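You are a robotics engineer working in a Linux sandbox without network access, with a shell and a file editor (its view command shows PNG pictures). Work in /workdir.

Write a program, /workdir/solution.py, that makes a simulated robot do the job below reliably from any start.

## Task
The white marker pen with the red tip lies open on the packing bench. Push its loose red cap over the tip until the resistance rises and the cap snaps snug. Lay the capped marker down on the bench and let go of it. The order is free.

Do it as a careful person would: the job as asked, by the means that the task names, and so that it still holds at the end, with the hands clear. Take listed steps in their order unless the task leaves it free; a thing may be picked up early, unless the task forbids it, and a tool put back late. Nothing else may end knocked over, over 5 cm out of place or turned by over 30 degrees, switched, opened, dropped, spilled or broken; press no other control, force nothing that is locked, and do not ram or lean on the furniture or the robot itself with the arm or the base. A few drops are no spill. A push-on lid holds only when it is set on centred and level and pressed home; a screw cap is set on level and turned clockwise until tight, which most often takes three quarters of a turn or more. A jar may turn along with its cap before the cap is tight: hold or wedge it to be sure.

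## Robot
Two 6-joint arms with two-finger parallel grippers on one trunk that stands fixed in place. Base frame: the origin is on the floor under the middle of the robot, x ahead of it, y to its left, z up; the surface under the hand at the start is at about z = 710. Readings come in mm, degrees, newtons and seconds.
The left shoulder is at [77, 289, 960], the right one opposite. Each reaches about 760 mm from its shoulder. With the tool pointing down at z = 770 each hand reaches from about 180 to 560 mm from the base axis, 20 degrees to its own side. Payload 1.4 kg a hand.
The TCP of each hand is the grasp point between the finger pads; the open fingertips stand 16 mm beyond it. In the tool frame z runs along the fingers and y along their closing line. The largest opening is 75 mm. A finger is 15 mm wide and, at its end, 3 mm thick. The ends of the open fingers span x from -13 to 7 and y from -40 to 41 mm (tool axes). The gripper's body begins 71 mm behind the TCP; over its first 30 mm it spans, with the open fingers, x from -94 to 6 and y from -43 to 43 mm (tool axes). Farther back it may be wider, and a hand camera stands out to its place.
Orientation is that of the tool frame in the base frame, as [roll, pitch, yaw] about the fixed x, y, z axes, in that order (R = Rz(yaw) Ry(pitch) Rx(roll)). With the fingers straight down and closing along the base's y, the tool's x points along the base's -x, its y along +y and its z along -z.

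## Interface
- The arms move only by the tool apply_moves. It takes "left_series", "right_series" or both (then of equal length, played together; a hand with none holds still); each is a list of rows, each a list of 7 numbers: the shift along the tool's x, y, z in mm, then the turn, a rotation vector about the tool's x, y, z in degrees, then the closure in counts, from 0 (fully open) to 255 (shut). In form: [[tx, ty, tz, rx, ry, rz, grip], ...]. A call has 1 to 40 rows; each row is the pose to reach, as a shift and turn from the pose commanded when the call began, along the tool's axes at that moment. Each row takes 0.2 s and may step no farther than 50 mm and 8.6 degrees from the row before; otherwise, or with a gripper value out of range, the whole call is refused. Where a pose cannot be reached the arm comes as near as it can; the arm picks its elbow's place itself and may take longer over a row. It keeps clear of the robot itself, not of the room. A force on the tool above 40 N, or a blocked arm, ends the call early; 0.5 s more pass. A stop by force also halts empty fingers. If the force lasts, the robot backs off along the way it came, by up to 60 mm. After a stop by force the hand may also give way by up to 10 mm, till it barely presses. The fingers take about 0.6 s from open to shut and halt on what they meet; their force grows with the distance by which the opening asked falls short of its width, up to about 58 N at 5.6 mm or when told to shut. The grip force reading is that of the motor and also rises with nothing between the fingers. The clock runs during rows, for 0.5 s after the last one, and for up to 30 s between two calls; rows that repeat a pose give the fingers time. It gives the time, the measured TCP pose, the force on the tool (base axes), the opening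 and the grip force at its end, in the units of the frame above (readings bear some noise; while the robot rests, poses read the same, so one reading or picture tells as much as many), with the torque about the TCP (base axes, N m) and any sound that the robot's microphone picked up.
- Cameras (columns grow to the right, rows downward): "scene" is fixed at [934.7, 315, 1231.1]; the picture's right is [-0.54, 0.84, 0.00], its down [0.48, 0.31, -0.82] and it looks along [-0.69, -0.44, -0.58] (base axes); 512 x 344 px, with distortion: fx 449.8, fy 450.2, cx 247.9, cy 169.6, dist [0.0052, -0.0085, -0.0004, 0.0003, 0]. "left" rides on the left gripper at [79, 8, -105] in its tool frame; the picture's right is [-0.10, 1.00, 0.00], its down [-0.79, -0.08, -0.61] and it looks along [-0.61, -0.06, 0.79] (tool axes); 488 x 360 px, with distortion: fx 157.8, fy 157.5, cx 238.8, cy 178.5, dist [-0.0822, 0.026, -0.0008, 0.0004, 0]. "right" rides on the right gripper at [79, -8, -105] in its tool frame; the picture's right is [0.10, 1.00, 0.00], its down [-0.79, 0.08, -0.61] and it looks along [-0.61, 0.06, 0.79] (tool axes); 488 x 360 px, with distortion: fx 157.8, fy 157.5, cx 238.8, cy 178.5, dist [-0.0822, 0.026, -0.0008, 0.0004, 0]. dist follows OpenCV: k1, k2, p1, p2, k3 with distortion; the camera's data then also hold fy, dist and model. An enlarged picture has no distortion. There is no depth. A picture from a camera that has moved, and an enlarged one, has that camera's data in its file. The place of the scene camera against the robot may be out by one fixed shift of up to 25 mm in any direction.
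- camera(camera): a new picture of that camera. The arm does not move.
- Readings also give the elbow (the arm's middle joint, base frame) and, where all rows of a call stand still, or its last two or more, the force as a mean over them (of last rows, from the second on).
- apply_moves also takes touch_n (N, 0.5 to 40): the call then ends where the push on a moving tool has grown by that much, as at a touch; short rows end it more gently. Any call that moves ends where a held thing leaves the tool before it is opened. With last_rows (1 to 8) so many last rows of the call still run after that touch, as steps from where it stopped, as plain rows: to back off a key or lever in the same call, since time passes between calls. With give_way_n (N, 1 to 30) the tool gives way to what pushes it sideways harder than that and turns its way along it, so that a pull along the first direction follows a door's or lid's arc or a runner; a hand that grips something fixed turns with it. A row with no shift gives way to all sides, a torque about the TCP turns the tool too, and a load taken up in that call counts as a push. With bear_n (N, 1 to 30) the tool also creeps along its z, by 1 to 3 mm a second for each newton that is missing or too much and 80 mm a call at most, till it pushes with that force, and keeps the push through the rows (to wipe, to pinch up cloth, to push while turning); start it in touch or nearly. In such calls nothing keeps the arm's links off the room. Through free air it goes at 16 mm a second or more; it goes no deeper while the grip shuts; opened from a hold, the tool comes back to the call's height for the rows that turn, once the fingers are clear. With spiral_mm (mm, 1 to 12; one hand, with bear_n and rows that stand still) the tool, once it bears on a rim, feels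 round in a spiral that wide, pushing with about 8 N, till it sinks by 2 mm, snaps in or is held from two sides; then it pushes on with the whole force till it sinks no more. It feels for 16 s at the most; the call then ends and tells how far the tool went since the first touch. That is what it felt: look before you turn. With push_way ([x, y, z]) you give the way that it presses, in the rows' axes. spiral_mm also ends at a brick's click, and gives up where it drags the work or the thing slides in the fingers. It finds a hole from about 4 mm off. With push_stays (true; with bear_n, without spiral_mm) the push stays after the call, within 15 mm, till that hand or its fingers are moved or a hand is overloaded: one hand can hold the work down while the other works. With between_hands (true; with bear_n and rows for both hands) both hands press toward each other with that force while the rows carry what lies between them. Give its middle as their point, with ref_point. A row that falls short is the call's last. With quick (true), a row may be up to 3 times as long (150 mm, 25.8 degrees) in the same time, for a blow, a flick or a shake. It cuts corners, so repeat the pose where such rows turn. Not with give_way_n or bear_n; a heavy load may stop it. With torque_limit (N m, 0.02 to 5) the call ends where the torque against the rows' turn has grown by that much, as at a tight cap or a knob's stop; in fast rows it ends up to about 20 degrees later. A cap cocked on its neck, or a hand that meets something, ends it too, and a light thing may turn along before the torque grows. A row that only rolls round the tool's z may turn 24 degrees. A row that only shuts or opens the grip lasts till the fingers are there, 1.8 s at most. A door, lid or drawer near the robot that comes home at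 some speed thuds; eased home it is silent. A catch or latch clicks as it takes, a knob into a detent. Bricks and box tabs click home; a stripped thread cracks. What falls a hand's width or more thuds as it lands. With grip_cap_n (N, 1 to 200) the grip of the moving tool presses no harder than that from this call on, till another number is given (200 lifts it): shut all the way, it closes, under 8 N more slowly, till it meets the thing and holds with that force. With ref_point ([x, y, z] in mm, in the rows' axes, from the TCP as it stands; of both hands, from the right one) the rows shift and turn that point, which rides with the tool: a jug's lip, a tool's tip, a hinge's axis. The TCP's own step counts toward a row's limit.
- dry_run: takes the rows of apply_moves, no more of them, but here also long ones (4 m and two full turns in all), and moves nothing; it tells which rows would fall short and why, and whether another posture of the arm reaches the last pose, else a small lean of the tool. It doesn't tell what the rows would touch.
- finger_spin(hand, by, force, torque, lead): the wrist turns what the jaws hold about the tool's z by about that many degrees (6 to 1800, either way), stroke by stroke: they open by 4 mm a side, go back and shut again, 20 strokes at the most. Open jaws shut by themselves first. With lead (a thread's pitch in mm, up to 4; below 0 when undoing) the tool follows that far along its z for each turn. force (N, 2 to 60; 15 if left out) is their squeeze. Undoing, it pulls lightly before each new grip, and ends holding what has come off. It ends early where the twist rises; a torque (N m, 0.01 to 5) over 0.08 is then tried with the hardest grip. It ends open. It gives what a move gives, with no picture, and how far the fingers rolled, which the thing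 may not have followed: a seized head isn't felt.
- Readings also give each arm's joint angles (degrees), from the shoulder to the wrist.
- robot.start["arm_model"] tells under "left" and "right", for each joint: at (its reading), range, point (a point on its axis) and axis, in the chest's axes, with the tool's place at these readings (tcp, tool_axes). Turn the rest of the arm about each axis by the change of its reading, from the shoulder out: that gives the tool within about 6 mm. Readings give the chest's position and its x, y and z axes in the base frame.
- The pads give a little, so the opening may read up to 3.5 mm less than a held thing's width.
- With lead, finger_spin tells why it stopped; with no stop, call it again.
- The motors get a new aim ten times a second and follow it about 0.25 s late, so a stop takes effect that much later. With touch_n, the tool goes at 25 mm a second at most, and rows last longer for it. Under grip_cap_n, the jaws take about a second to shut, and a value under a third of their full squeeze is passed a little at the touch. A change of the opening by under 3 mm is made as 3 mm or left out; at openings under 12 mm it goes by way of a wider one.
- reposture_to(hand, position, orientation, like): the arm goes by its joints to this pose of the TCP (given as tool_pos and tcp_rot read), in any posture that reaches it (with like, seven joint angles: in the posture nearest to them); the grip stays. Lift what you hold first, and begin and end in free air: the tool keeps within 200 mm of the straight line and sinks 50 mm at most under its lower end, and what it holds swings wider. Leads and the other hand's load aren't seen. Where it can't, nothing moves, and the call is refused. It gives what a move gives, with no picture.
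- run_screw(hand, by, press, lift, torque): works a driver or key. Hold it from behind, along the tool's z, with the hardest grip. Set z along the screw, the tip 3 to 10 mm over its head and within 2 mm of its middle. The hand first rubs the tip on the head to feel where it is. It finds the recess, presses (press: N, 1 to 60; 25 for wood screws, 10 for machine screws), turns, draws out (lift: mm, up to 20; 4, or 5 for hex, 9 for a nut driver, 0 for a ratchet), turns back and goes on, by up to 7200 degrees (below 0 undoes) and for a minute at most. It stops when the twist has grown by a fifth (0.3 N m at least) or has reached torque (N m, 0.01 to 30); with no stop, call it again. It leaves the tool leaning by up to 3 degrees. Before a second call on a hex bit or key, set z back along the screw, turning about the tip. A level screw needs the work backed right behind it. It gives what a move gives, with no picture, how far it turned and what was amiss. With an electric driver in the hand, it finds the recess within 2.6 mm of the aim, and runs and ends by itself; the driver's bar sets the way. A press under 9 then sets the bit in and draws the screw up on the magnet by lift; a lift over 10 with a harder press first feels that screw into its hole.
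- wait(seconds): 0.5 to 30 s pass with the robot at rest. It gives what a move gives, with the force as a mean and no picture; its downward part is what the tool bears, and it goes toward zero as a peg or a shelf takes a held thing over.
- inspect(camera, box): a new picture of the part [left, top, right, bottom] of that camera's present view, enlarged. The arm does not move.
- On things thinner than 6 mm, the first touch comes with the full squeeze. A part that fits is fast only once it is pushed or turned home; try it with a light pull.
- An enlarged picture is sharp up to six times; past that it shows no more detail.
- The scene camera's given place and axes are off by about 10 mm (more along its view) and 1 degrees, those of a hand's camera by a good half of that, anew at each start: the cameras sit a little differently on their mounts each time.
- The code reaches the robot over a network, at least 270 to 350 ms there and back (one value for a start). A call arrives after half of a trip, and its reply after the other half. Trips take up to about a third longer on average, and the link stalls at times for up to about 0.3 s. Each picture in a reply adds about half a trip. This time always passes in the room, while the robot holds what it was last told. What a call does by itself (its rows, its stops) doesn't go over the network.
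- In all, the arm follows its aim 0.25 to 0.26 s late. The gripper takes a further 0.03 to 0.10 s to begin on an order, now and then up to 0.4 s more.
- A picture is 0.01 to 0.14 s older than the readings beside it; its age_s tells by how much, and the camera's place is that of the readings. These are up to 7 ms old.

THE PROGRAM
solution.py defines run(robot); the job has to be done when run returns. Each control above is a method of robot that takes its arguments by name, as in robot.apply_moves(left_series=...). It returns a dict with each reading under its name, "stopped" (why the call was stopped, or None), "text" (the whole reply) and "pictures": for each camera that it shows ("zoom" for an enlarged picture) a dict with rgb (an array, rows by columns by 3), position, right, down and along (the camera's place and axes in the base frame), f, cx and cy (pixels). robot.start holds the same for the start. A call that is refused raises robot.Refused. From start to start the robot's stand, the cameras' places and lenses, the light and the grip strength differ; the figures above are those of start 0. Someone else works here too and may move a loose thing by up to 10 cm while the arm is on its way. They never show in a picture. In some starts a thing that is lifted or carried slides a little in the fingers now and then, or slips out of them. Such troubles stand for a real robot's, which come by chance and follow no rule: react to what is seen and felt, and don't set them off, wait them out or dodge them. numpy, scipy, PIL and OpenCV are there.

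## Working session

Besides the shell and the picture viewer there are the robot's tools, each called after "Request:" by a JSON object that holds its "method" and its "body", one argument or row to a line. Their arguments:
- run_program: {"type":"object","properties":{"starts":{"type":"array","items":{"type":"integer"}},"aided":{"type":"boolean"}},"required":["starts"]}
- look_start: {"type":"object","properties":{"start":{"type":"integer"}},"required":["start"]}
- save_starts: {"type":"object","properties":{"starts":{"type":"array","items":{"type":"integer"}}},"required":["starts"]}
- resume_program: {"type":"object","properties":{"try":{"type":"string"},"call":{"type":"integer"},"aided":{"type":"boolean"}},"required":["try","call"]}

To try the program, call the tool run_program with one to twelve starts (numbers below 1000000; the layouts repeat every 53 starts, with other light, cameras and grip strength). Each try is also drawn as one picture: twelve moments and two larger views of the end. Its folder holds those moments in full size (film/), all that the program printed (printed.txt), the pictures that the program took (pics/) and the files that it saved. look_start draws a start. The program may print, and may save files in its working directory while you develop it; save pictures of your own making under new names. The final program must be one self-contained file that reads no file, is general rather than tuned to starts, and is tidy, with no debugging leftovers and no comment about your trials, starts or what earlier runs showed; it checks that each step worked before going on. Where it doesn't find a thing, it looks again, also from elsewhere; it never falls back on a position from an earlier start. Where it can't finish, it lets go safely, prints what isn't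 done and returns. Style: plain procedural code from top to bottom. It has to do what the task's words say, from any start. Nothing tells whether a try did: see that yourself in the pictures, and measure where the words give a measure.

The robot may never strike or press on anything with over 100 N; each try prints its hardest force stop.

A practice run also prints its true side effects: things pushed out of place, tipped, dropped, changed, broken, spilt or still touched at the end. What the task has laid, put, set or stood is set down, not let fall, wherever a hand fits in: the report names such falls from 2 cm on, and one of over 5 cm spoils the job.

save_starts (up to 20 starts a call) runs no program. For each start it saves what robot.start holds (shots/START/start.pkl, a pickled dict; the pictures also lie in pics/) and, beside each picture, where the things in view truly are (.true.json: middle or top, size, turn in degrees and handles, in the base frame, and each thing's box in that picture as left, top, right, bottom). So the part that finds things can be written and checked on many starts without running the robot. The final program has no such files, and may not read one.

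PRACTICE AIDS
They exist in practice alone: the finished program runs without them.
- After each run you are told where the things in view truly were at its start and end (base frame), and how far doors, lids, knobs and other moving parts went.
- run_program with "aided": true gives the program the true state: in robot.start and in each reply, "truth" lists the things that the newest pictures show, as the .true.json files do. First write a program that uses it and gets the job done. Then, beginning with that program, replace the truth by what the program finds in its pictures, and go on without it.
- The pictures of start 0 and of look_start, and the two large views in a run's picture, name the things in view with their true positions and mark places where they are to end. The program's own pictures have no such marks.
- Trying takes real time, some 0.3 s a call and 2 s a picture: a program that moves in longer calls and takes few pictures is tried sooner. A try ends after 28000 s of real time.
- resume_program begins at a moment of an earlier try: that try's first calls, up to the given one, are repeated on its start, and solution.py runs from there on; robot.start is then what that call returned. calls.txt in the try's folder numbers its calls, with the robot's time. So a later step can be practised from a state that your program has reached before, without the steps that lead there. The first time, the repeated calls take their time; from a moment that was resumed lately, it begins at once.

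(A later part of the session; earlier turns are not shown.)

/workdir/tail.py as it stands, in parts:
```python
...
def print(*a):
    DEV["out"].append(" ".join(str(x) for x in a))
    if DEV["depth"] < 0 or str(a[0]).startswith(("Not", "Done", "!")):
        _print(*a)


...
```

```bash
cd /workdir && cat src/d*.py src/e*.py
```

```text
# ---------------------------------------------------------------- moving

STIFFNESS = np.array([80.0, 80.0, 80.0, 10.0, 10.0, 10.0])   # of each joint, N m per radian
PLAY = np.array([0.15, 0.65, 0.3, 0.3, 0.35, 0.3])           # how far friction makes each joint trail

# Balls (centre in the tool frame, radius) that enclose fingers, camera, rack and motor.
HAND_BALLS = np.array([[0, 0, 4, 12], [-12, 0, -22, 24], [-30, 0, -52, 40], [86, 0, -114, 16], [45, 0, -120, 10],
                       [-78, 32, -80, 20], [-78, -32, -80, 20], [-10, 32, -80, 20], [-10, -32, -80, 20],
                       [-44, 0, -120, 42], [-44, 0, -166, 45]], float)


def read(reply):
    for hand in HANDS:
        arm = state[hand]
        rotation = Rotation.from_euler("xyz", reply[hand + "_tcp_rot"], degrees=True).as_matrix()
        arm["pose"] = np.array(reply[hand + "_tool_pos"], float), rotation
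        arm["q"] = solve_joints(hand, [arm["pose"]], np.array(reply[hand + "_joint angles"])[JOINTS], 3)[0][0]
        arm["width"] = reply[hand + "_width"]
        arm["force"] = np.array(reply[hand + "_wrist_force"])
    return reply


def balls(hand, q, loaded=True):
    """Centres (for each row of joint angles) and radii of balls around the hand, the arm and what it holds."""
    position, rotation, _, points = forward(hand, q)
    local, radii = HAND_BALLS[:, :3], HAND_BALLS[:, 3]
    for name, pose in state[hand]["holds"].items() if loaded else ():
        local = np.vstack([local, [along(pose, z) for z in np.linspace(8, LENGTH[name] - 8, 5)]])
        radii = np.r_[radii, [9.0] * 5]
    forearm = np.stack([points[:, 2] + share * (points[:, 3] - points[:, 2]) for share in (0.25, 0.5, 0.75, 1)], 1)
    return (np.concatenate([forearm, position[:, None] + local @ rotation.transpose(0, 2, 1)], 1),
            np.r_[[42.0] * 4, radii])


def height(hand, q):
    """Height of the lowest part over the bench, or over the goods that line its right side."""
    centres, radii = balls(hand, q)
    goods = np.clip(2 * (radii - 230 - centres[..., 1]), 0, 90)
    return (centres[..., 2] - radii - goods).min(1) - BENCH_Z


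def room_between(q_left, q_right, loaded=True):
    """Least distance between the two arms, for every pair of their rows of joint angles."""
    (a, a_radii), (b, b_radii) = balls("left", q_left, loaded), balls("right", q_right, loaded)
    distances = np.linalg.norm(a[:, None, :, None] - b[None, :, None], axis=-1) - a_radii[:, None] - b_radii
    return distances.min((2, 3))


def joint_margin(hand, q):
    """Distance to the nearest joint limit; the elbow's limit is the stretched arm."""
    low, high = state[hand]["range"]
    return np.minimum(q - low - [0, 0, 12, 0, 0, 0], high - q).min(-1)


def play_rows(robot, paths, **options):
    """Sends joint commands, a list of equal length for each moving hand, as rows of tool poses."""
    for first in range(0, len(next(iter(paths.values()))), 40):
        series = {}
        for hand, path in paths.items():
            arm = state[hand]
            back = inverse(pose_at(hand, arm["q"] + arm["lead"]))
            steps = [compose(back, pose) for pose in zip(*forward(hand, path[first:first + 40])[:2])]
            series[hand + "_series"] = [[*map(float, p), *map(float, turn_of(r)), arm["grip"]] for p, r in steps]
        reply = read(robot.apply_moves(**series, **options))
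        for hand, path in paths.items():
            state[hand]["lead"] = path[:first + 40][-1] - state[hand]["q"]
        if reply["stopped"]:
            for hand in paths:
                state[hand]["lead"] = np.zeros(6)
            return False
    return True


def spread_out(hand, stations, pace):
    """Joint commands through the stations, about pace mm apart and slower at both ends."""
    fine = np.vstack([np.linspace(a, b, 20, endpoint=False) for a, b in zip(stations, stations[1:])] + [stations[-1]])
    position, rotation = forward(hand, fine)[:2]
    turns = np.linalg.norm(turn_of(rotation[1:] @ rotation[:-1].transpose(0, 2, 1)), axis=1)
    lengths = np.maximum(np.linalg.norm(np.diff(position, axis=0), axis=1), 5 * turns)
    way = np.r_[0, np.cumsum(lengths + 1e-6)]
    share = np.linspace(0, 1, int(np.ceil(1.3 * way[-1] / pace)) + 1)[1:]
    share -= 0.3 * np.sin(2 * np.pi * share) / (2 * np.pi)
    return np.column_stack([np.interp(share * way[-1], way, joint) for joint in fine.T])


def move(robot, hand, stations, pace=25.0, **options):
    """Moves through free air along joint stations, taking up each joint's play first."""
    arm = state[hand]
    arm["lead"] = np.clip(arm["lead"], -PLAY, PLAY)
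    before = arm["q"]
    last_leg = stations[-1] - (stations[-2] if len(stations) > 1 else before)
    lead = np.where(np.abs(last_leg) > 0.06, np.sign(last_leg) * PLAY, arm["lead"])
    path = np.vstack([before, spread_out(hand, [before, *stations], pace), stations[-1]]) + lead
    arrived = play_rows(robot, {hand: path}, **options)
    if arrived:
        follows = (arm["q"] - before) * np.sign(last_leg) > 0.1
        arm["lead"] = np.where(follows, lead, arm["lead"])
    return arrived


def joints_for(hand, pose):
    return solve_joints(hand, [pose], state[hand]["q"])[0][0]


def reach(robot, hand, pose, tolerance=3.0, tries=3, pace=15.0):
    """Goes to a nearby pose and corrects until the readings agree with it."""
    q = joints_for(hand, pose)
    for _ in range(tries):
        if not move(robot, hand, [q], pace):
            return False
        if np.linalg.norm(state[hand]["pose"][0] - pose_at(hand, q)[0]) < tolerance:
            break
    return True


def raised(hand, q, clearance):
    position, rotation = pose_at(hand, q)
    rise = max(0.0, clearance - height(hand, q)[0])
    return solve_joints(hand, [(position + rise * UP, rotation)], q)[0][0]


def travel(robot, hand, q, clearance=60.0):
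    """Goes to a far posture: up from the bench, across, and down again."""
    now = state[hand]["q"]
    for extra in range(0, 160, 20):
        stations = [raised(hand, end, clearance + extra) for end in (now, q)]
        if height(hand, np.linspace(*stations, 15)).min() > clearance - 8:
            break
    return move(robot, hand, stations + [q] * bool(np.abs(q - stations[1]).max() > 0.5))


def closure(opening):
    return int(round(255 * (1 - opening / FULL_OPENING)))


def set_grip(robot, hand, opening, force=200, rows=3):
    state[hand]["grip"] = closure(opening)
    command = state[hand]["q"] + state[hand]["lead"]
    play_rows(robot, {hand: np.tile(command, (rows, 1))}, grip_cap_n=force)


# ---------------------------------------------------------------- cameras

def picture_pose(picture):
    axes = np.array([picture["right"], picture["down"], picture["along"]]).T
    return np.array(picture["position"], float), Rotation.from_matrix(axes).as_matrix()


def camera_pose(camera):
    if camera == "scene":
        return state["scene"]["pose"]
    return compose(state[camera]["pose"], state[camera]["mount"])


def wide_view(robot, camera):
    return make_view(robot.camera(camera=camera)["pictures"][camera], camera_pose(camera))


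def close_view(robot, camera, points, margin):
    """An enlarged view of the points and of margin mm around them."""
    lens, pose = state[camera]["lens"], camera_pose(camera)
    local = (np.array(points) - pose[0]) @ pose[1]
    local = np.vstack([local + [x * margin, y * margin, 0] for x in (-1, 1) for y in (-1, 1)])
    flat = np.clip(local[:, :2] / np.maximum(local[:, 2:], 20), -1.5, 1.5)
    square = (flat ** 2).sum(1, keepdims=True)
    k1, k2 = lens.get("dist", (0, 0))[:2]
    pixels = [lens["cx"], lens["cy"]] + lens["f"] * flat * (1 + k1 * square + k2 * square ** 2)
    size = np.array(lens["rgb"].shape[1::-1])
    half = size * np.clip((np.ptp(pixels, axis=0) / size).max(), 1 / 6, 1) / 2
    middle = np.clip((pixels.min(0) + pixels.max(0)) / 2, half, size - half)
    box = [int(round(v)) for v in (*(middle - half), *(middle + half))]
    return make_view(robot.inspect(camera=camera, box=box)["pictures"]["zoom"], pose)


def ends(things):
    return [along(pose, z) for name, pose in things.items() for z in (0, LENGTH[name])]


def calibrate(robot, hand):
    """Finds where the hand's camera really sits from the outline of the open fingertips."""
    arm = state[hand]
    tips = [arm["pose"][0] + arm["pose"][1] @ [5, side * FULL_OPENING / 2, 10] for side in (-1, 1)]
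    view = dict(close_view(robot, hand, tips, 22), pose=arm["mount"])
    brightness = cv2.GaussianBlur(view["rgb"].max(2).astype(np.float32), (0, 0), 1.0)
    view["edges"][0] = border(view["rgb"], (brightness < 0.5 * np.percentile(brightness, 60)) & ~view["red"])
    starts = [{"open fingers": (np.array([x, 0.0, -x]), np.eye(3))} for x in (0, -5, 5)]
    best = best_fit(view, starts, {"open fingers": (5, 0.3, 0.3)}, 15.0, 12)
    if support(view, best) < 0.25 * len(view["edges"][0][0]) or np.linalg.norm(best["open fingers"][0]) > 18:
        return False
    arm["mount"] = compose(inverse(best["open fingers"]), arm["mount"])
    return True


def set_up(robot):
    state.clear()
    for hand in HANDS:
        state[hand] = dict(load_arm(robot.start, hand), lead=np.zeros(6), grip=0, holds={})
    read(robot.start)
    pictures = robot.start["pictures"]
    state["scene"] = {"lens": pictures["scene"], "pose": picture_pose(pictures["scene"])}
    for hand in HANDS:
        state[hand]["lens"] = pictures[hand]
        state[hand]["mount"] = compose(inverse(state[hand]["pose"]), picture_pose(pictures[hand]))


# ---------------------------------------------------------------- finding things on the bench

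SEARCH_AREA = np.array([[150.0, -290.0], [950.0, 400.0]])


def on_plane(view, pixel, z):
    direction = ray(view, pixel)
    return view["pose"][0] + direction * (z - view["pose"][0][2]) / min(direction[2], -0.05)


def red_spots(view):
    """Pixel, area in square mm and place on the bench of each red patch of a likely size."""
    _, _, stats, centres = cv2.connectedComponentsWithStats(view["red"].astype(np.uint8))
    spots = []
    for pixel, count in zip(centres[1:], stats[1:, cv2.CC_STAT_AREA]):
        place = on_plane(view, pixel, BENCH_Z + PEN_RADIUS)
        area = count * ((place - view["pose"][0]) @ view["pose"][1][:, 2] / view["f"]) ** 2
        if 25 < area < 2500 and (place[:2] > SEARCH_AREA[0]).all() and (place[:2] < SEARCH_AREA[1]).all():
            spots.append((pixel, area, place))
    return sorted(spots, key=lambda spot: -spot[1])[:30]


def streak(view, place):
    """The direction in which a white barrel leads away from a place on the bench, or None."""
    ways = np.array([heading(azimuth) for azimuth in range(0, 360, 3)])
    axis = place + np.linspace(24, 78, 14)[:, None, None] * ways
    sideways = unit(np.cross(ways, view["pose"][0] - place))
    contrast = sum(sign * sample(view["white"], project(view, axis + offset * sideways)).mean(0)
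                   for offset, sign in ((-16, -1), (-5, 1), (0, 1), (5, 1), (16, -1)))
    return ways[contrast.argmax()] if contrast.max() > 1.2 else None


def guesses(view, name):
    """Rough poses: a red patch is a cap, standing or lying, or either end of a pen."""
    poses = []
    for pixel, area, place in red_spots(view):
        way = streak(view, place)
        if name == "cap" and area > 170:
            upright = on_plane(view, pixel, BENCH_Z + CAP_LENGTH / 2)
            axes = [(upright, -UP)] + [(place, heading(a)) for a in range(0, 360, 20)]
            poses += [(middle - CAP_LENGTH / 2 * axis, frame_along(axis)) for middle, axis in axes]
        elif name != "cap" and way is not None:
            poses += [(place - 4 * way, frame_along(way)), (place + (LENGTH[name] - 20) * way, frame_along(-way))]
    return sorted(poses, key=lambda pose: -overlap(view, {name: pose}, name))


def refine(view, name, pose):
    spread = (15, 5, 0.1)
    things = fit(view, {name: pose}, {name: spread})
    return (with_clip(view, things, (5, 3, 20)) if name == "cap" else polish(view, things, {name: spread}))[name]


def convincing(view, things, name):
    if name == "cap":
        return overlap(view, things, name) > 0.65
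    barrel = project(view, [along(things[name], z) for z in np.linspace(15, SHOULDER - 5, 20)])
    white = cv2.dilate(view["white"].astype(np.uint8), np.ones((9, 9))) > 0
    return overlap(view, things, name) > (0.55 if name == "pen" else 0.7) and sample(white, barrel).mean() > 0.4


def sight(robot, camera, name):
    """Searches one camera's whole view for a thing on the bench. Gives its pose or None."""
    wide, visited = wide_view(robot, camera), []
    for rough in guesses(wide, name):
        place = middle_of(name, rough)
        if len(visited) == 4 or any(np.linalg.norm(place - other) < 35 for other in visited):
            continue
        visited.append(place)
        view = close_view(robot, camera, ends({name: rough}), 30)
        near = [pose for pose in guesses(view, name) if np.linalg.norm(middle_of(name, pose) - place) < 45]
        upright = [pose for pose in near if abs(pose[1][2, 2]) > 0.9][:1]
        lying = [pose for pose in near if abs(pose[1][2, 2]) < 0.9][:6]
        fitted = [refine(view, name, pose) for pose in upright + lying]
        fitted = [pose for pose in fitted if convincing(view, {name: pose}, name)
                  and abs(middle_of(name, pose)[2] - BENCH_Z - 15) < 70]
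        if fitted:
            return max(fitted, key=lambda pose: support(view, {name: pose}))
    return None


def track(robot, camera, name, pose):
    """Measures a thing again close to where it is expected. Gives its pose or None."""
    view = close_view(robot, camera, ends({name: pose}), 22)
    spreads = {name: (8, 3, 10)}
    things = best_fit(view, [{name: pose}, slide_onto_red(view, {name: pose}, [name])], spreads, 20.0, 12)
    things = polish(view, things, spreads)
    return things[name] if convincing(view, things, name) else None
```

```bash
cd /workdir && cat src/f*.py
```

```text
# ---------------------------------------------------------------- picking up and putting down

HOLDER = {"pen": "left", "capped pen": "left", "cap": "right"}
SIDE = {"left": 1, "right": -1}
SQUEEZE = {"pen": 200, "capped pen": 200, "cap": 40}
GRIP_AT = {"pen": 48.0, "capped pen": 55.0, "cap": 14.0}
HOME = np.array([25.0, 50.0, 90.0, 0.0, 90.0, 0.0])
EASY_REACH = np.array([420.0, 0.0, BENCH_Z])

# Ways to grip a lying thing: turn of the hand from the thing's heading, lean, and cost.
PEN_WAYS = ((0, 46, 0), (0, 38, 1), (0, 30, 4), (0, 12, 25), (180, -25, 15), (180, -5, 30))
CAP_WAYS = ((180, -25, 0), (180, -12, 2), (180, 0, 5), (180, 12, 9), (0, 8, 14), (0, 0, 16))
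ANY_WAY = tuple((about, lean, 0) for about in (0, 180) for lean in (46, 30, 12, -10))
WAYS = {"pen": PEN_WAYS, "capped pen": ANY_WAY, "cap": CAP_WAYS}


def posture(hand, pose):
    return solve_joints(hand, [pose], HOME, 40)[0][0]


def above(pose, rise):
    return pose[0] + rise * UP, pose[1]


def drawn_in(pose, distance):
    return pose[0] + distance * unit((EASY_REACH - pose[0]) * [1, 1, 0]), pose[1]


def park(robot, hand):
    """Takes the hand aside; it stays low over the bench if it holds something."""
    x, y, z = (390, 140, 70) if state[hand]["holds"] else (300, 270, 220)
    q = posture(hand, (np.array([x, y * SIDE[hand], BENCH_Z + z]), tool_rotation(-20 * SIDE[hand], 20)))
    return np.abs(q - state[hand]["q"]).max() < 4 or travel(robot, hand, q, 35 if state[hand]["holds"] else 70)


def stands(pose):
    return bool(abs(pose[1][2, 2]) > 0.7)


def opening_for(rotation, pose):
    return float(np.clip(20 + 65 * abs(rotation[:, 1] @ pose[1][:, 2]), 54, FULL_OPENING))


def standing_grasps(pose):
    """Tool poses that would grip the standing cap near its top, each with a cost."""
    level = turn(turn_onto(-UP, pose[1][:, 2]))
    options = []
    for azimuth, lean in itertools.product(range(-40, 121, 10), (15, 22, 30, 38)):
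        rotation = level @ tool_rotation(azimuth, lean)
        on_clip = abs(rotation[:, 1] @ pose[1][:, 0])
        cost = ((lean - 22) / 8) ** 2 + ((azimuth - 35) / 40) ** 2 + 6 * max(0, on_clip - 0.5)
        options.append(((along(pose, GRIP_AT["cap"]) - rotation @ [-3, 0, 0], rotation), cost))
    return options


def lying_grasps(name, pose, ways):
    """Tool poses that would grip a lying thing, each with a cost. It turns into line as the fingers shut."""
    axis = pose[1][:, 2]
    level = turn(turn_onto(unit(axis * [1, 1, 0]), axis))
    forwards = np.degrees(np.arctan2(axis[1], axis[0]))
    skews = range(-30, 31, 10) if name == "cap" else range(-55, 56, 5)
    options = []
    for (about, lean, cost), skew, roll in itertools.product(ways, skews, (-12, -6, 0, 6, 12)):
        rotation = level @ tool_rotation(forwards + about + skew, lean, roll)
        sink = PEN_RADIUS - 0.35 * opening_for(rotation, pose) * abs(np.sin(np.radians(roll)))
        point = along(pose, GRIP_AT[name] + 5 * (name == "cap")) - sink * level @ UP
        fingertip = [np.clip(lean / 3, -5, 5.5), 0, 16]
        options.append(((point - rotation @ fingertip, rotation), cost + (skew / 15) ** 2 + (roll / 6) ** 2))
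    return options


def best_grasp(hand, name, pose, ways, like=None):
    """The best reachable grasp, close to an earlier choice if one is given; None if there is none."""
    poses, costs = zip(*(standing_grasps(pose) if stands(pose) else lying_grasps(name, pose, ways)))
    if like is not None:
        turns = np.linalg.norm(turn_of(np.array([rotation for _, rotation in poses]) @ like[1].T), axis=1)
        costs = np.array(costs) + (turns / 5) ** 2 + 1e4 * (turns > 30)
    q, miss = solve_joints(hand, poses, HOME, 40)
    margin = joint_margin(hand, q)
    costs = costs + (np.maximum(0, 42 - margin) / 9) ** 2 + 1e4 * ((miss > 1) | (margin < 8))
    return poses[costs.argmin()] if costs.min() < 1e4 else None


def find(robot, name, hand):
    """Looks for a thing with every camera, then again with the free hand over other parts of the bench."""
    for camera in ("scene", *HANDS):
        pose = sight(robot, camera, name)
        if pose is not None:
            return pose
    for x, y in ((380, 60), (520, 60), (280, 40), (300, 270)):
        travel(robot, hand, posture(hand, (np.array([x, y * SIDE[hand], BENCH_Z + 200]), tool_rotation(0, 25))))
        for camera in (hand, "scene"):
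            pose = sight(robot, camera, name)
            if pose is not None:
                return pose
    return None


def look_closer(robot, hand, name, pose, ways):
    """Hovers over the thing, or as near as the hand gets, and measures it from there. Gives its pose or None."""
    for _ in range(4):
        nearest = (best_grasp(hand, name, drawn_in(pose, distance), ways) for distance in range(0, 300, 40))
        grasp = next((grasp for grasp in nearest if grasp is not None), None)
        if grasp is None:
            break
        state[hand]["grip"] = closure(opening_for(grasp[1], pose))
        travel(robot, hand, posture(hand, above((along(grasp, -40), grasp[1]), 65)), 60)
        expected, pose = pose, sight(robot, hand, name)
        if pose is None or (np.linalg.norm((middle_of(name, pose) - middle_of(name, expected))[:2]) < 55
                            and pose[1][:, 2] @ expected[1][:, 2] > 0.8):
            break
    return pose


def descend(robot, hand, name, pose, grasp, ways):
    """Comes down around the thing, measuring it on the way. Gives its last pose or None."""
    for rise in (55, 25) + (0,) * stands(pose):
        state[hand]["grip"] = closure(opening_for(grasp[1], pose))
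        pose = track(robot, hand, name, pose) if reach(robot, hand, above(grasp, rise), 4.0, 2) else None
        grasp = pose and best_grasp(hand, name, pose, ways, grasp)
        if grasp is None:
            return None
    return pose if reach(robot, hand, grasp, 2.5, 2, 8) else None


def gripping(hand):
    """Whether the fingers are shut on something as thick as the marker; if not, the hand holds nothing."""
    if not 13 < state[hand]["width"] < 23:
        state[hand]["holds"] = {}
    return 13 < state[hand]["width"] < 23


def pick_up(robot, hand, name, ways):
    """Finds a thing, grips it and lifts it. Tells how that ended: "held", "missed" or "out of reach"."""
    arm = state[hand]
    pose = find(robot, name, hand)
    pose = pose and look_closer(robot, hand, name, pose, ways)
    if pose is None:
        return "missed"
    grasp = best_grasp(hand, name, pose, ways)
    if grasp is None:
        return "out of reach"
    pose = descend(robot, hand, name, pose, grasp, ways)
    if pose is None:
        return "missed"
    set_grip(robot, hand, 0, SQUEEZE[name], 8)
    if gripping(hand):
        position, rotation = compose(inverse(arm["pose"]), pose)
        axis = unit(rotation[:, 2] * [1, 0, 1])
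        between_fingers = (position + GRIP_AT[name] * rotation[:, 2]) * [1, 0, 1]
        arm["holds"] = {name: (between_fingers - GRIP_AT[name] * axis, frame_along(axis, rotation[:, 0]))}
        arm["set down at"] = arm["pose"]
        reach(robot, hand, above(arm["pose"], 30), 10)
    if gripping(hand):
        return "held"
    release(robot, hand)
    return "missed"


def release(robot, hand):
    """Opens the fingers and lifts the hand clear."""
    set_grip(robot, hand, 42, rows=5)
    state[hand]["holds"] = {}
    reach(robot, hand, above(state[hand]["pose"], 70), 20)


def set_down(robot, hand):
    """Lowers what the hand holds onto the bench, lets go and parks. Tells whether it was held to the end."""
    arm = state[hand]
    travel(robot, hand, posture(hand, above(arm["set down at"], 22)), 20)
    if gripping(hand):
        reach(robot, hand, above(arm["set down at"], 1), 3.0, 3, 5)
    laid = gripping(hand) and arm["pose"][0][2] < arm["set down at"][0][2] + 12
    release(robot, hand)
    park(robot, hand)
    return laid


def empty_hands(robot):
    """Sets down whatever is held and parks both hands."""
    for hand in ("right", "left"):
        gripping(hand)
        park(robot, hand)
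    for hand in HANDS:
        if gripping(hand):
            set_down(robot, hand)


def fetch(robot, name):
    """Gets a thing into its hand. One that lies out of reach is only brought closer, by whichever hand can."""
    outcome = pick_up(robot, HOLDER[name], name, WAYS[name])
    if outcome == "held":
        return
    park(robot, HOLDER[name])
    if outcome == "out of reach":
        empty_hands(robot)
        for hand in ("right", "left"):
            if pick_up(robot, hand, name, ANY_WAY) == "held":
                state[hand]["set down at"] = drawn_in(state[hand]["set down at"], 75)
                set_down(robot, hand)
                return
            park(robot, hand)
```

```bash
cd /workdir && cat src/g*.py src/h*.py
```

```text
# ---------------------------------------------------------------- putting the cap on

def held(name):
    arm = state[HOLDER[name]]
    return compose(arm["pose"], arm["holds"][name])


def both_held():
    return all([gripping(hand) for hand in HANDS])


def joint_torques(hand, q, point, direction):
    """Torques (N m) with which the joints push at the point with 1 N."""
    tcp, _, jacobian, _ = forward(hand, q)
    wrench = np.c_[np.tile(direction, (len(tcp), 1)), np.cross(point - tcp, direction)]
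    return np.einsum("nij,ni->nj", jacobian, wrench) / 1000


def join_postures(name, point, direction):
    """Joint angles, and their costs, that hold the thing's joining end at the point, rolled in every way."""
    hand = HOLDER[name]
    to_tool = inverse(state[hand]["holds"][name])
    origin = point - direction * (SHOULDER if name == "pen" else CAP_LENGTH)
    poses = [compose((origin, frame_along(direction) @ turn([0, 0, roll])), to_tool) for roll in range(0, 360, 12)]
    q, miss = solve_joints(hand, poses, HOME, 30)
    margin, clearance = joint_margin(hand, q), height(hand, q)
    lever = np.linalg.norm(joint_torques(hand, q, point, direction)[:, 3:], axis=1)
    cost = (lever / 0.1) ** 2 + 1e4 * (miss > 1)
    if name == "cap":
        drawn_back = solve_joints(hand, [(p - 100 * direction, r) for p, r in poses], HOME, 30)[0]
        margin = np.minimum(margin, joint_margin(hand, drawn_back) + 10)
        clearance = np.minimum(clearance, height(hand, drawn_back)) - 15
        camera_side = unit(np.cross(direction, [rotation[:, 0] for _, rotation in poses]))
        scene_side = unit(np.cross(direction, state["scene"]["pose"][0] - point))
        cost += 1 - np.array([rotation[2, 0] for _, rotation in poses]) + (camera_side @ scene_side) ** 4
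    return q, cost + (np.maximum(0, 40 - margin) / 12) ** 2 + (np.maximum(0, 45 - clearance) / 8) ** 2


def plan_join():
    """Joint angles of both arms with the cap home: clear of everything and with little load on the wrists."""
    best = 1e4, None
    for x, rise, azimuth, elevation in itertools.product((410, 470), (100, 130), (-110, -90, -70, -50), (-15, 0, 15)):
        point, axis = np.array([x, 20, BENCH_Z + rise]), heading(azimuth, elevation)
        (q_left, left_cost), (q_right, right_cost) = join_postures("pen", point, axis), join_postures("cap", point, -axis)
        crowding = np.maximum(0, 25 - room_between(q_left, q_right, False)) / 4
        cost = left_cost[:, None] + right_cost + crowding ** 2 + rise / 20
        i, j = np.unravel_index(cost.argmin(), cost.shape)
        if cost[i, j] < best[0]:
            best = cost[i, j], {"left": q_left[i], "right": q_right[j]}
    return best[1]


def backed_off(q, gap):
    """Joint angles of the right arm with the cap drawn back along its axis."""
    position, rotation = pose_at("right", q)
    axis = rotation @ state["right"]["holds"]["cap"][1][:, 2]
    return solve_joints("right", [(position - gap * axis, rotation)], q)[0][0]


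def held_pair():
    return {name: held(name) for name in ("pen", "cap")}


PAIR_SPREADS = {"pen": (6, 2.5, 0.1), "cap": (3, 2, 5)}


def search_pair(view, things, tilts):
    """Finds cap and pen in a view even if they are far from where they are expected."""
    starts = [things] + [slide_onto_red(view, things, names) for names in (["pen", "cap"], ["cap"])]
    things = best_fit(view, starts, PAIR_SPREADS, 16.0)
    pens = [nudge(things["pen"], 0, tilt, along(things["pen"], GRIP_AT["pen"])) for tilt in tilts]
    starts = [things] + [slide_onto_red(view, dict(things, pen=pen), ["pen"]) for pen in pens]
    return best_fit(view, starts, {"pen": PAIR_SPREADS["pen"]}, 16.0)


def fit_pair(view, things):
    """Pen and cap as one view shows them: true across the picture, less so in depth."""
    things = with_clip(view, fit(view, things, PAIR_SPREADS, 14.0, 9), (3, 2, 20))
    return polish(view, things, PAIR_SPREADS)


def triangulate(near, things, far, far_things):
    """Places the things where two views agree; the cap's mouth ties the far camera to the near one.

    Gives their poses and that of the far camera, or None if both cameras look from the same side."""
    far_mouth = along(far_things["cap"], CAP_LENGTH)
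    sight_line, offset = unit(far_mouth - far["pose"][0]), along(things["cap"], CAP_LENGTH) - far_mouth
    camera, agreed = far["pose"][0] + offset - sight_line * (sight_line @ offset), {}
    for name, (position, rotation) in things.items():
        normal = unit(np.cross(rotation[:, 2], near["pose"][0] - position))
        if abs(normal @ sight_line) < 0.25:
            return None
        rays = [along(far_things[name], LENGTH[name] - z) - far["pose"][0] for z in (40, 0)]
        back, front = (camera + ray * (normal @ (position - camera)) / (normal @ ray) for ray in rays)
        agreed[name] = front - LENGTH[name] * unit(front - back), frame_along(front - back, rotation[:, 0])
    return agreed, (camera, far["pose"][1])


def shows_pair(view, things, cap_share):
    return overlap(view, things, "pen", 1) > 0.55 and overlap(view, things, "cap") > cap_share


def locate_pair(near, far, things, search):
    """Pen and cap from the hand camera's view and, if that shows both too, the scene camera's."""
    tilts = np.outer((0, -18, 18), state["left"]["pose"][1][:, 1])
    things = fit_pair(near, search_pair(near, things, tilts[:1]) if search else things)
    if not shows_pair(near, things, 0.5):
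        return None
    far_things = fit_pair(far, search_pair(far, things, tilts) if search else things)
    state["views"] = [(near, things), (far, far_things)]
    agreed = triangulate(near, things, far, far_things) if shows_pair(far, far_things, 0.25) else None
    if agreed is None or np.linalg.norm(along(agreed[0]["pen"], 100) - along(things["pen"], 100)) > 30:
        return things
    things, state["scene"]["pose"] = agreed
    return locate_pair(near, dict(far, pose=agreed[1]), things, False) if search else things


def measure_pair(robot, search=False):
    """Measures pen and cap, and notes how they sit in the hands. Gives their poses or None."""
    things, margin = held_pair(), 28 if search else 16
    front = [along(things["pen"], 55), along(things["pen"], PEN_LENGTH), *ends({"cap": things["cap"]})]
    views = close_view(robot, "right", front, margin), close_view(robot, "scene", front, 2 * margin)
    things = locate_pair(*views, things, search)
    for name, pose in (things or {}).items():
        state[HOLDER[name]]["holds"][name] = compose(inverse(state[HOLDER[name]]["pose"]), pose)
    return things


def closed_up(robot):
    """Whether the white barrel shows right at the cap's mouth, with no red neck between them."""
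    cap = held("cap")
    view = close_view(robot, "right", ends({"cap": cap}), 16)
    cap = fit(view, {"cap": cap}, {"cap": (1.0, 1.0, 5)}, 4.0, 6)["cap"]
    axis = cap[1][:, 2]
    facing = unit(np.cross(np.cross(axis, view["pose"][0] - cap[0]), axis))
    pixels = project(view, [along(cap, CAP_LENGTH + z) + CAP_RADIUS * facing for z in np.linspace(1, 9, 17)])
    state["views"] = [(view, {"cap": cap})]
    print("  closed_up red", sample(view["red"], pixels).astype(int), "white", sample(view["white"], pixels).astype(int))
    return not sample(view["red"], pixels[:4]).all() and sample(view["white"], pixels).mean() > 0.3


def misfit(things):
    """Gap from the pen's shoulder to the cap's mouth, sideways miss at the tip, and angle between the two."""
    mouth = compose(inverse(things["pen"]), (along(things["cap"], CAP_LENGTH), things["cap"][1]))
    gap, axis = mouth[0][2] - SHOULDER, -mouth[1][:, 2]
    aside = mouth[0][:2] - axis[:2] * max(0.0, gap - (PEN_LENGTH - SHOULDER))
    return gap, np.linalg.norm(aside), np.linalg.norm(turn_onto(axis, UP))


def in_line(things, gap):
    """Pose of the right hand that puts the cap on the pen's axis at that gap."""
    rotation = turn(turn_onto(things["cap"][1][:, 2], -things["pen"][1][:, 2])) @ things["cap"][1]
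    cap = along(things["pen"], SHOULDER + gap + CAP_LENGTH), rotation
    return compose(cap, inverse(state["right"]["holds"]["cap"]))


def face_each_other(robot):
    """Brings pen and cap face to face, a little apart. Gives their measured poses or None."""
    plan = plan_join()
    if plan is None or not park(robot, "right"):
        return None
    for hand, q in (("left", plan["left"]), ("right", backed_off(plan["right"], 100))):
        if not both_held() or not travel(robot, hand, q, 30):
            return None
    move(robot, "right", [backed_off(plan["right"], 66)], 15)
    return measure_pair(robot, search=True) if both_held() else None


def next_gap(gap, aside, angle):
    """The gap to aim for: a step closer if the cap is well enough in line, else back in front of the tip."""
    if gap > 60 or aside > (9 if gap > 44 else 4.5) or angle > (6 if gap > 44 else 4.5):
        return 50
    return 37 if gap > 44 else 13 if gap > 26 else 8


def thread_on(robot, things):
    """Steers the cap over the tip until only a short stretch of the neck is left. Gives the poses or None."""
    goal = last_gap = np.inf
    for _ in range(14):
        gap, aside, angle = misfit(things)
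        if gap < 17 and aside < 5:
            return things
        caught = goal < 30 and gap > last_gap - 3
        goal, last_gap = 50 if caught else next_gap(gap, aside, angle), gap
        pose = in_line(things, goal)
        q, miss = solve_joints("right", [pose], state["right"]["q"])
        if miss[0] > 2 or height("right", q)[0] < 15 or room_between(state["left"]["q"], q, False).min() < 0:
            return None
        if not move(robot, "right", [q[0]], 8) or not both_held():
            return None
        things = measure_pair(robot) or (measure_pair(robot, search=True) if goal > 30 else None)
        if things is None:
            return None
    return None


def push_home(robot, things):
    """Presses the cap home and tries it with a light pull. Tells whether it holds.

    The joints are soft, so each is sent ahead by as much as the push will bend it back."""
    rest = {"left": state["left"]["q"], "right": joints_for("right", in_line(things, 0))}
    pushes = {"left": (along(held("pen"), SHOULDER), held("pen")[1][:, 2]),
              "right": (along(things["pen"], SHOULDER), -things["pen"][1][:, 2])}
    bend = {hand: np.degrees(joint_torques(hand, rest[hand], *pushes[hand])[0] / STIFFNESS) for hand in HANDS}

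    def push(force, rows):
        paths = {hand: np.linspace(state[hand]["q"] + state[hand]["lead"], rest[hand] + force * bend[hand], rows + 1)
                 for hand in HANDS}
        went = play_rows(robot, {hand: np.vstack([path[1:], path[-1]]) for hand, path in paths.items()})
        strayed = max(np.linalg.norm(state[hand]["pose"][0] - pose_at(hand, rest[hand])[0]) for hand in HANDS)
        print("push", force, "strayed %.1f" % strayed, [state[h]["force"] for h in HANDS], both_held() and "gap %.1f" % misfit(held_pair())[0])
        return went and both_held() and strayed < 22

    for force in (7, 15, 22):
        if not push(force, 5):
            break
    fast = False
    if push(0, 10):
        gap = misfit(held_pair())[0]
        fast = push(-5, 4) and misfit(held_pair())[0] < gap + 8 and closed_up(robot)
    return push(0, 3) and fast


def join(robot):
    """Puts the cap on; the left hand then holds the capped pen and the right hand is clear."""
    things = face_each_other(robot)
    facing = things is not None
    for _ in range(3):
        things = things and thread_on(robot, things)
        if things is None:
            break
        if push_home(robot, things):
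            set_grip(robot, "right", 42, rows=5)
            state["right"]["holds"], state["left"]["holds"] = {}, {"capped pen": state["left"]["holds"]["pen"]}
            reach(robot, "right", (along(state["right"]["pose"], -60), state["right"]["pose"][1]), 20)
            return True
        things = measure_pair(robot) if both_held() else None
    if facing and gripping("right"):
        move(robot, "right", [backed_off(state["right"]["q"], 70)], 10)
    return False


# ---------------------------------------------------------------- the job

def take_both(robot):
    """Gets the cap into the right hand and the pen into the left. Tells whether both are held."""
    if not gripping("right"):
        empty_hands(robot)
        fetch(robot, "cap")
    if gripping("right") and not gripping("left"):
        park(robot, "right")
        if gripping("right"):
            fetch(robot, "pen")
    return both_held()


def lay_down(robot):
    """Lays the capped marker on the bench; one that has slipped away is picked up again for that."""
    park(robot, "right")
    if not gripping("left"):
        park(robot, "left")
        fetch(robot, "capped pen")
    return gripping("left") and set_down(robot, "left")


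def run(robot):
    set_up(robot)
    for hand in HANDS:
        if not calibrate(robot, hand):
            park(robot, hand)
            calibrate(robot, hand)
    capped = laid = False
    for _ in range(ATTEMPTS):
        try:
            capped = capped or (take_both(robot) and join(robot))
            laid = capped and lay_down(robot)
            if laid and find(robot, "capped pen", "left") is not None:
                print("Done: the marker is capped and lies on the bench.")
                return
            if capped and not gripping("left") and sight(robot, "scene", "capped pen") is None:
                capped = sight(robot, "scene", "pen") is None
        except robot.Refused as refusal:
            print("A move was refused:", refusal)
    empty_hands(robot)
    print("Not done:", "the capped marker isn't seen lying on the bench." if capped else "the cap isn't on the marker.")
```

```bash
cd /workdir && cat tail.py; cat tc.sh; cat tr.py; cat ov.py
```

```text
# ================================================================ development only
import pickle, time, traceback
np.set_printoptions(precision=1, suppress=True, linewidth=220)
DEV = {"log": [], "n": 0, "depth": 0, "t": 0.0, "views": [], "out": []}
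_print = print


def print(*a):
    DEV["out"].append(" ".join(str(x) for x in a))
    if DEV["depth"] < 0 or str(a[0]).startswith(("Not", "Done", "!")):
        _print(*a)


def _draw(view, things):
    H, W = view["rgb"].shape[:2]
    im = (255 * (view["rgb"][:, :, ::-1] / 255.) ** (1 / 1.4)).astype(np.uint8).copy()
    px = np.stack(np.meshgrid(np.arange(W), np.arange(H)), -1).reshape(-1, 2).astype(float)
    if things:
        r, w = outline_distances(view, things, px)
        for d, col in ((r, (0, 255, 0)), (w, (255, 128, 0))):
            m = (d.reshape(H, W) < 0).astype(np.uint8)
            im[(m - cv2.erode(m, np.ones((3, 3), np.uint8))) > 0] = col
    return im


class _Logged:
    def __init__(self, robot):
        self._r = robot
        self.start = robot.start
        self.Refused = robot.Refused

    def __getattr__(self, name):
        def call(**kw):
            r = getattr(self._r, name)(**kw)
            DEV["n"] += 1
            DEV["log"].append((DEV["n"], name, kw, dict(r)))
            if "t" in r:
                DEV["t"] = r["t"]
            if r.get("stopped"):
                print("! call", DEV["n"], "STOPPED", r["stopped"])
            if "sound" in r["text"].lower() or "click" in r["text"].lower() or "thud" in r["text"].lower():
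                print("  call", DEV["n"], "SOUND", [l for l in r["text"].split("\n") if "ound" in l or "click" in l or "thud" in l], [k for k in r if "ound" in k or "hear" in k])
            for t in r.get("truth", []):
                if "marker" in t["name"]:
                    DEV[t["name"][-3:]] = t
            return r
        return call


def _fmt(x):
    if isinstance(x, tuple) and len(x) == 2 and getattr(x[1], "shape", 0) == (3, 3):
        z = x[1][:, 2]
        return "<%s az%.1f el%.1f>" % (x[0], np.degrees(np.arctan2(z[1], z[0])), np.degrees(np.arcsin(np.clip(z[2], -1, 1))))
    if isinstance(x, dict) and "pen" in x:
        return " ".join(_fmt(v).split("] ")[-1][:-1] for v in x.values())
    if isinstance(x, dict):
        return "{" + ", ".join("%s: %s" % (k, _fmt(v)) for k, v in x.items()) + "}"
    if isinstance(x, _Logged):
        return ""
    if isinstance(x, float):
        return "%.1f" % x
    if isinstance(x, (tuple, list)):
        return "(" + " ".join(_fmt(v) for v in x) + ")"
    return str(x)


def _trace(name, after=None):
    if name not in globals():
        return
    f = globals()[name]

    def g(*a, **k):
        DEV["depth"] += 1
        first = len(DEV["views"])
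        try:
            r = f(*a, **k)
        finally:
            DEV["depth"] -= 1
        extra = after(a, r, DEV["views"][first:]) if after else ""
        print("%s[%d t%.0f] %s %s -> %s %s" % ("  " * DEV["depth"], DEV["n"], DEV["t"], name,
              " ".join(_fmt(x) for x in a if isinstance(x, (str, int, float))), _fmt(r), extra))
        return r
    globals()[name] = g


_close_view = close_view


def close_view(robot, camera, points, margin):
    v = _close_view(robot, camera, points, margin)
    DEV["views"].append((DEV["n"], camera, v))
    return v


def _truth():
    s = ""
    for k in ("pen", "cap"):
        if k in DEV:
            s += " | %s %s y%s t%s" % (k, DEV[k]["centre"], DEV[k]["yaw"], DEV[k]["tilt"])
    return s


def _gap():
    return " TRUEGAP %.1f" % (np.linalg.norm(np.array(DEV["pen"]["centre"]) - DEV["cap"]["centre"]) - 52.5) if "pen" in DEV and "cap" in DEV else ""


def _seen(a, r, views):
    if not views:
        return ""
    n, camera, v = views[-1]
    things = None if r is None else {a[2]: r}
    DEV.setdefault("draw", []).append((n, camera, v, things))
    return (" ov %.2f sup %.0f/%d" % (overlap(v, things, a[2]), support(v, things), len(v["edges"][0][0])) if things else "") + _truth()


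def _pair(a, r, views):
    got = state.pop("views", None)
    s = ""
    for i, (n, camera, v) in enumerate(views):
        v, things = got[i] if got else (v, None)
        DEV.setdefault("draw", []).append((n, camera, v, things))
        if things and len(things) == 2:
            s += " ov %.2f %.2f" % (overlap(v, things, "pen", 1), overlap(v, things, "cap"))
    if isinstance(r, dict):
        s += " MISFIT " + _fmt(tuple(float(x) for x in misfit(r))) + (" 1view" if r is got[0][1] else "")
        s += " inhand " + " ".join("%s %.0f" % (along(state[HOLDER[k]]["holds"][k], GRIP_AT[k]), np.degrees(np.arctan2(*state[HOLDER[k]]["holds"][k][1][[0, 2], 2]))) for k in r)
        s += " F %s" % state["right"]["force"]
    return s + _gap()


def _arm(a, r, views):
    h = a[1]
    s = "q %s F %s w %.1f" % (state[h]["q"], state[h]["force"], state[h]["width"])
    if len(a) > 2 and isinstance(a[2], tuple):
        s += " err %s %s" % (state[h]["pose"][0] - a[2][0], turn_of(state[h]["pose"][1] @ a[2][1].T))
    return s


for _n in ("sight", "track"):
    _trace(_n, _seen)
for _n in ("measure_pair", "closed_up"):
    _trace(_n, _pair)
for _n in ("reach", "travel", "set_grip"):
    _trace(_n, _arm)
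for _n in ("calibrate", "pick_up", "plan_join", "join", "set_down", "push_home", "thread_on"):
    _trace(_n)
_run = run


def run(robot):
    t = time.time()
    try:
        _run(_Logged(robot))
    except Exception:
        print("! " + traceback.format_exc())
    _print("calls", DEV["n"], "t", DEV["t"], "real %.0f" % (time.time() - t))
    _print("steps:", " ".join(("%s:%s" % (l.split()[2] + ("/" + l.split()[4] if "pick_up" in l else ""), l.split("->")[1].strip()[:6])) for l in DEV["out"] if any(" %s " % k in l for k in ("pick_up", "join", "set_down", "push_home"))), "measures", sum(" measure_pair " in l for l in DEV["out"]))
    open("trace.txt", "w").write("\n".join(DEV["out"]) + "\n")
    pickle.dump({"start": dict(robot.start), "log": DEV["log"], "draw": DEV.get("draw", []), "state": state}, open("log.pkl", "wb"))
#!/bin/sh
# compact trace: tc.sh dir from to
awk -v a=$2 -v b=$3 '{ if (match($0,/\[[0-9]+ t/)) n=substr($0,RSTART+1,RLENGTH-3)+0; if (n>=a && n<=b) print }' $1/trace.txt | sed -e 's/array//g' -e 's/  */ /g' -e 's/measure_pair  *->/M/' -e 's/-> True//' -e 's/\[ /[/g' | cut -c1-${4:-200}
import pickle,sys,glob,numpy as np
for d in sys.argv[1:]:
    L=pickle.load(open(d+'/log.pkl','rb')); o={}
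    for n,name,kw,r in L['log']:
        for t in r.get('truth',[]):
            if t['name'].startswith('marker'):
                k=t['name'][-3:]; c=t['centre']
                if c[2]<737 and (not o.get(k) or np.linalg.norm(np.array(o[k][-1][1])-c)>2.5): o.setdefault(k,[]).append((n,[int(x) for x in c],t['yaw'],t['tilt']))
    print(d[5:],o)
# python3 ov.py rundir [first last] : overlays of the fits
import sys
exec(open('/workdir/dev.py').read())
L=pickle.load(open(sys.argv[1]+'/log.pkl','rb'))
lo,hi=(int(sys.argv[2]),int(sys.argv[3])) if len(sys.argv)>3 else (0,9999)
cols=int(sys.argv[4]) if len(sys.argv)>4 else 4
ims=[]
for n,cam,v,things in L['draw']:
    if lo<=n<=hi:
        im=draw(dict(v,edges=[]),things); cv2.putText(im,'%d %s'%(n,cam),(5,20),0,.7,(0,255,255),2); ims.append(im)
sheet(ims,cols=cols,scale=min(1,3/cols))
```

View /workdir/runs/013_start17/film.png

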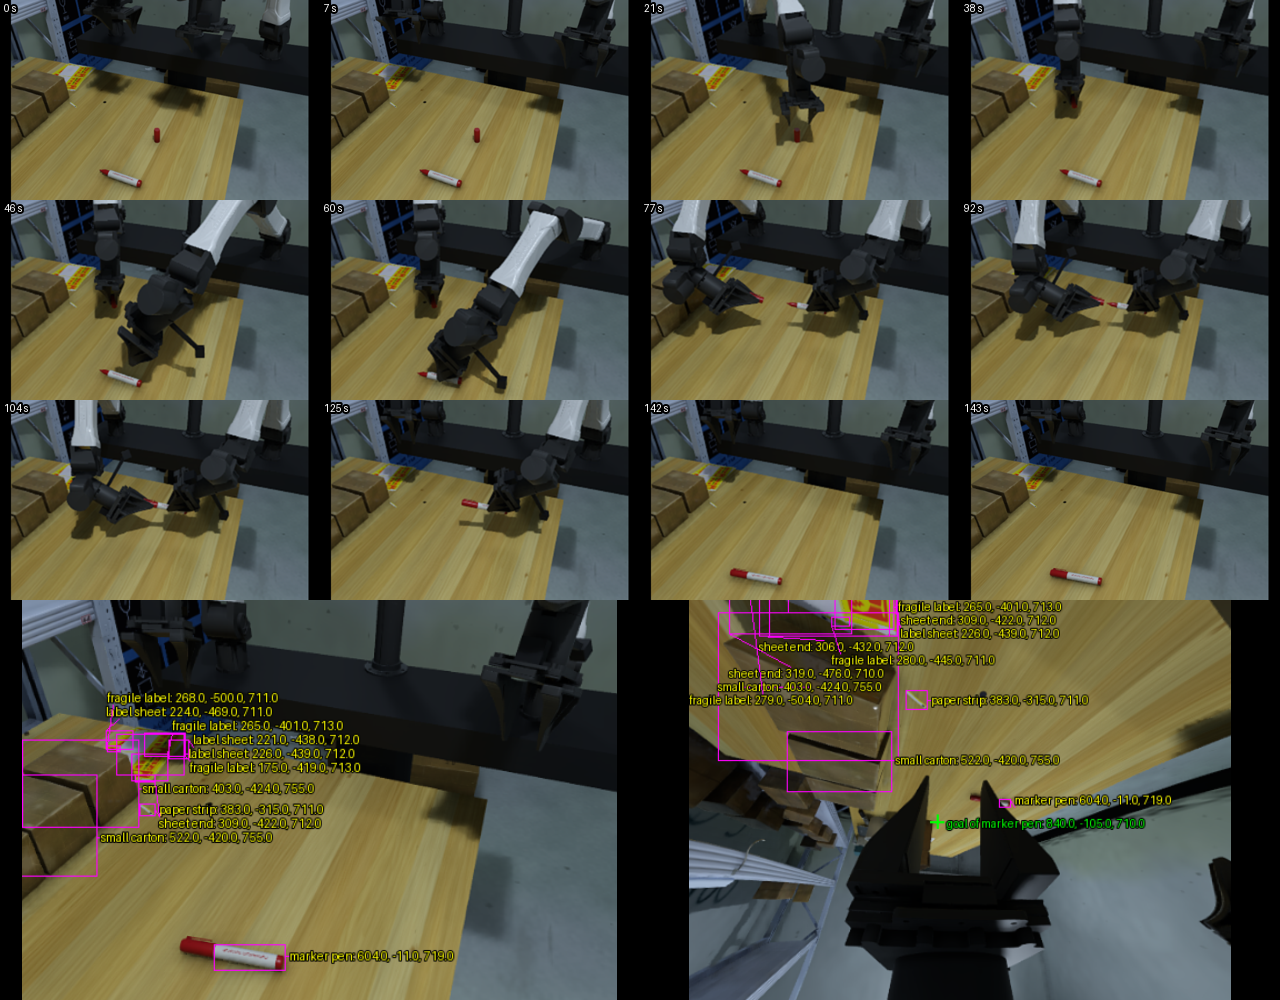

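```bash
cd /workdir && ls runs/013_start17 runs/013_start17/film && for d in runs/013_*; do echo $d; grep -c . $d/trace.txt; grep -E "sight|SOUND|closed_up red" $d/trace.txt | cut -c1-170; done
```

```text
runs/013_start17:
calls.txt
film
film.png
log.pkl
pics
printed.txt
solution.py
trace.txt

runs/013_start17/film:
00_0s.png
01_7s.png
02_21s.png
03_38s.png
04_46s.png
05_60s.png
06_77s.png
07_92s.png
08_104s.png
09_125s.png
10_142s.png
11_143s.png
runs/013_start17
58
  [6 t7] sight scene cap -> <[428.4  23.  737.1] az34.7 el-88.4>  ov 0.95 sup 157/188
  [9 t15] sight right cap -> <[441.7  31.  749.6] az-154.9 el-85.8>  ov 0.95 sup 185/213
  [22 t38] sight scene pen -> <[590.7  44.2 699.8] az-89.0 el0.4>  ov 0.93 sup 139/162
  [25 t46] sight left pen -> <[600.3  46.8 710.3] az-91.8 el1.8>  ov 0.95 sup 87/120
  closed_up red [0 0 0 0 0 0 0 0 0 0 0 0 0 0 0 0 0] white [1 1 1 1 1 1 1 1 1 1 1 1 1 1 1 1 1]
[65 t142] sight scene capped pen -> <[578.4  44.6 706.9] az-79.5 el0.6>  ov 0.89 sup 191/292
runs/013_start18
59
  [6 t8] sight scene cap -> <[477.   47.1 757.2] az-22.4 el-86.9>  ov 0.98 sup 189/209
  [9 t16] sight right cap -> <[493.5  29.4 753.6] az-139.5 el-87.2>  ov 0.96 sup 185/209
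  [23 t40] sight scene pen -> <[649.1  61.5 728.2] az-91.0 el-0.7>  ov 0.92 sup 138/202
  [26 t47] sight left pen -> <[648.5  41.6 717.5] az-88.5 el2.0>  ov 0.95 sup 97/126
  closed_up red [0 0 0 0 0 0 0 0 0 0 0 0 0 0 0 0 0] white [1 1 1 1 1 1 1 1 1 1 1 1 1 1 1 1 1]
[69 t148] sight scene capped pen -> <[631.5  42.3 715.2] az-66.2 el0.2>  ov 0.97 sup 163/197
runs/013_start19
58
  [6 t8] sight scene cap -> <[448.2  82.9 765.8] az-8.7 el-88.7>  ov 0.98 sup 163/180
  [9 t17] sight right cap -> <[441.6  77.2 750.1] az-170.9 el-86.3>  ov 0.96 sup 178/205
  [22 t41] sight scene pen -> <[615.2  98.  732.9] az-90.3 el2.2>  ov 0.97 sup 150/186
  [25 t49] sight left pen -> <[604.   94.2 712.3] az-91.5 el-0.2>  ov 0.96 sup 94/120
  closed_up red [0 0 0 0 0 0 0 0 0 0 0 0 0 0 0 0 0] white [1 1 1 1 1 1 1 1 1 1 1 1 1 1 1 1 1]
[65 t146] sight scene capped pen -> <[601.6  92.2 729.8] az-75.7 el2.5>  ov 0.96 sup 183/233
runs/013_start22
59
  [6 t7] sight scene cap -> <[415.3  96.8 764. ] az8.4 el-87.7>  ov 0.97 sup 197/258
  [9 t16] sight right cap -> <[441.1 100.7 757.1] az113.4 el-86.7>  ov 0.97 sup 185/216
  [21 t38] sight scene pen -> <[586.7 115.  732.2] az-89.2 el-0.4>  ov 0.95 sup 141/186
  [24 t45] sight left pen -> <[614.2  89.  717.8] az-93.6 el-0.9>  ov 0.94 sup 89/124
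  closed_up red [0 0 0 0 0 0 0 0 0 0 0 0 0 0 0 0 0] white [1 1 1 1 1 1 1 1 1 1 1 1 1 1 1 1 1]
[66 t142] sight scene capped pen -> <[581.4 106.2 724.7] az-74.1 el-0.5>  ov 0.90 sup 204/305
runs/013_start23
59
  [6 t7] sight scene cap -> <[430.8  16.4 757.4] az-40.7 el-88.3>  ov 0.99 sup 159/179
  [9 t15] sight right cap -> <[438.1  18.8 746.5] az-167.4 el-84.5>  ov 0.97 sup 178/201
  [23 t40] sight scene pen -> <[594.7  35.3 720.8] az-89.2 el2.9>  ov 0.96 sup 144/184
  [26 t47] sight left pen -> <[609.   34.1 727.5] az-91.6 el2.0>  ov 0.95 sup 105/138
  closed_up red [0 0 0 0 0 0 0 0 0 0 0 0 0 0 0 0 0] white [1 1 1 1 1 1 1 1 1 1 1 1 1 1 1 1 1]
[70 t147] sight scene capped pen -> <[595.5  40.1 710.3] az-74.0 el3.8>  ov 0.91 sup 152/320
runs/013_start38
60
  [6 t7] sight scene cap -> <[376.6  15.7 763.2] az6.2 el-86.3>  ov 0.99 sup 118/140
  [9 t15] sight right cap -> <[453.   35.  756.2] az-98.9 el-86.5>  ov 0.97 sup 179/201
  [12 t20] sight right cap -> <[449.7  30.1 755.9] az-66.9 el-87.0>  ov 0.95 sup 169/203
  [25 t42] sight scene pen -> <[567.4  38.3 748.5] az-87.7 el1.5>  ov 0.95 sup 153/180
  [28 t49] sight left pen -> <[601.1  43.4 715.5] az-89.5 el0.0>  ov 0.96 sup 94/123
  closed_up red [0 0 0 0 0 0 0 0 0 0 0 0 0 0 0 0 0] white [1 1 1 1 1 1 1 1 1 1 1 1 1 1 1 1 1]
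[68 t144] sight scene capped pen -> <[594.6  65.1 708.1] az-78.7 el1.5>  ov 0.90 sup 170/298
```

```bash
cd /workdir && ls shots | head -30; grep -l goal shots/*/pics/*.true.json start0/pics/* 2>/dev/null | head; python3 - <<'E'
import json,glob
f=sorted(glob.glob('shots/0/pics/*scene*.true.json')+glob.glob('shots/0/*scene*.true.json'))
print(f)
j=json.load(open(f[0]))
for t in (j if isinstance(j,list) else j.get('things',j)):
    s=json.dumps(t)
    if 'marker' in s or 'bench' in s: print(s[:600])
E
python3 - <<'E'
import cv2,glob,numpy as np
ims=[]
for d in sorted(glob.glob('/workdir/runs/013_*')):
    p=sorted(glob.glob(d+'/pics/*zoom*.png'))[-1]
    im=cv2.imread(p); im=cv2.resize(im,(420,282)); cv2.putText(im,d[-7:],(5,20),0,.7,(0,255,255),2); ims.append(im)
cv2.imwrite('/workdir/m.png',np.vstack([np.hstack(ims[:3]),np.hstack(ims[3:])]))
E
```

```text
0
1
10
11
12
13
14
15
16
17
18
19
2
20
21
22
23
24
25
26
27
28
29
3
30
31
32
33
34
35
['shots/0/pics/000_scene.true.json']
{"name": "marker pen", "centre": [651.0, -10.0, 719.0], "size": [18.0, 18.0, 119.0], "yaw": 180.0, "tilt": 90, "foot_top_z": [709.0, 729.0], "box": [136, 266, 204, 308]}
{"name": "packing bench", "top": [890.0, -105.0, 710.0], "size": [1410.0, 704.0], "yaw": 180.0}
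{"name": "marker cap", "centre": [490.0, 29.0, 733.0], "size": [18.0, 20.0, 46.0], "yaw": 180.0, "tilt": 0, "foot_top_z": [710.0, 756.0], "box": [246, 207, 258, 236]}
```

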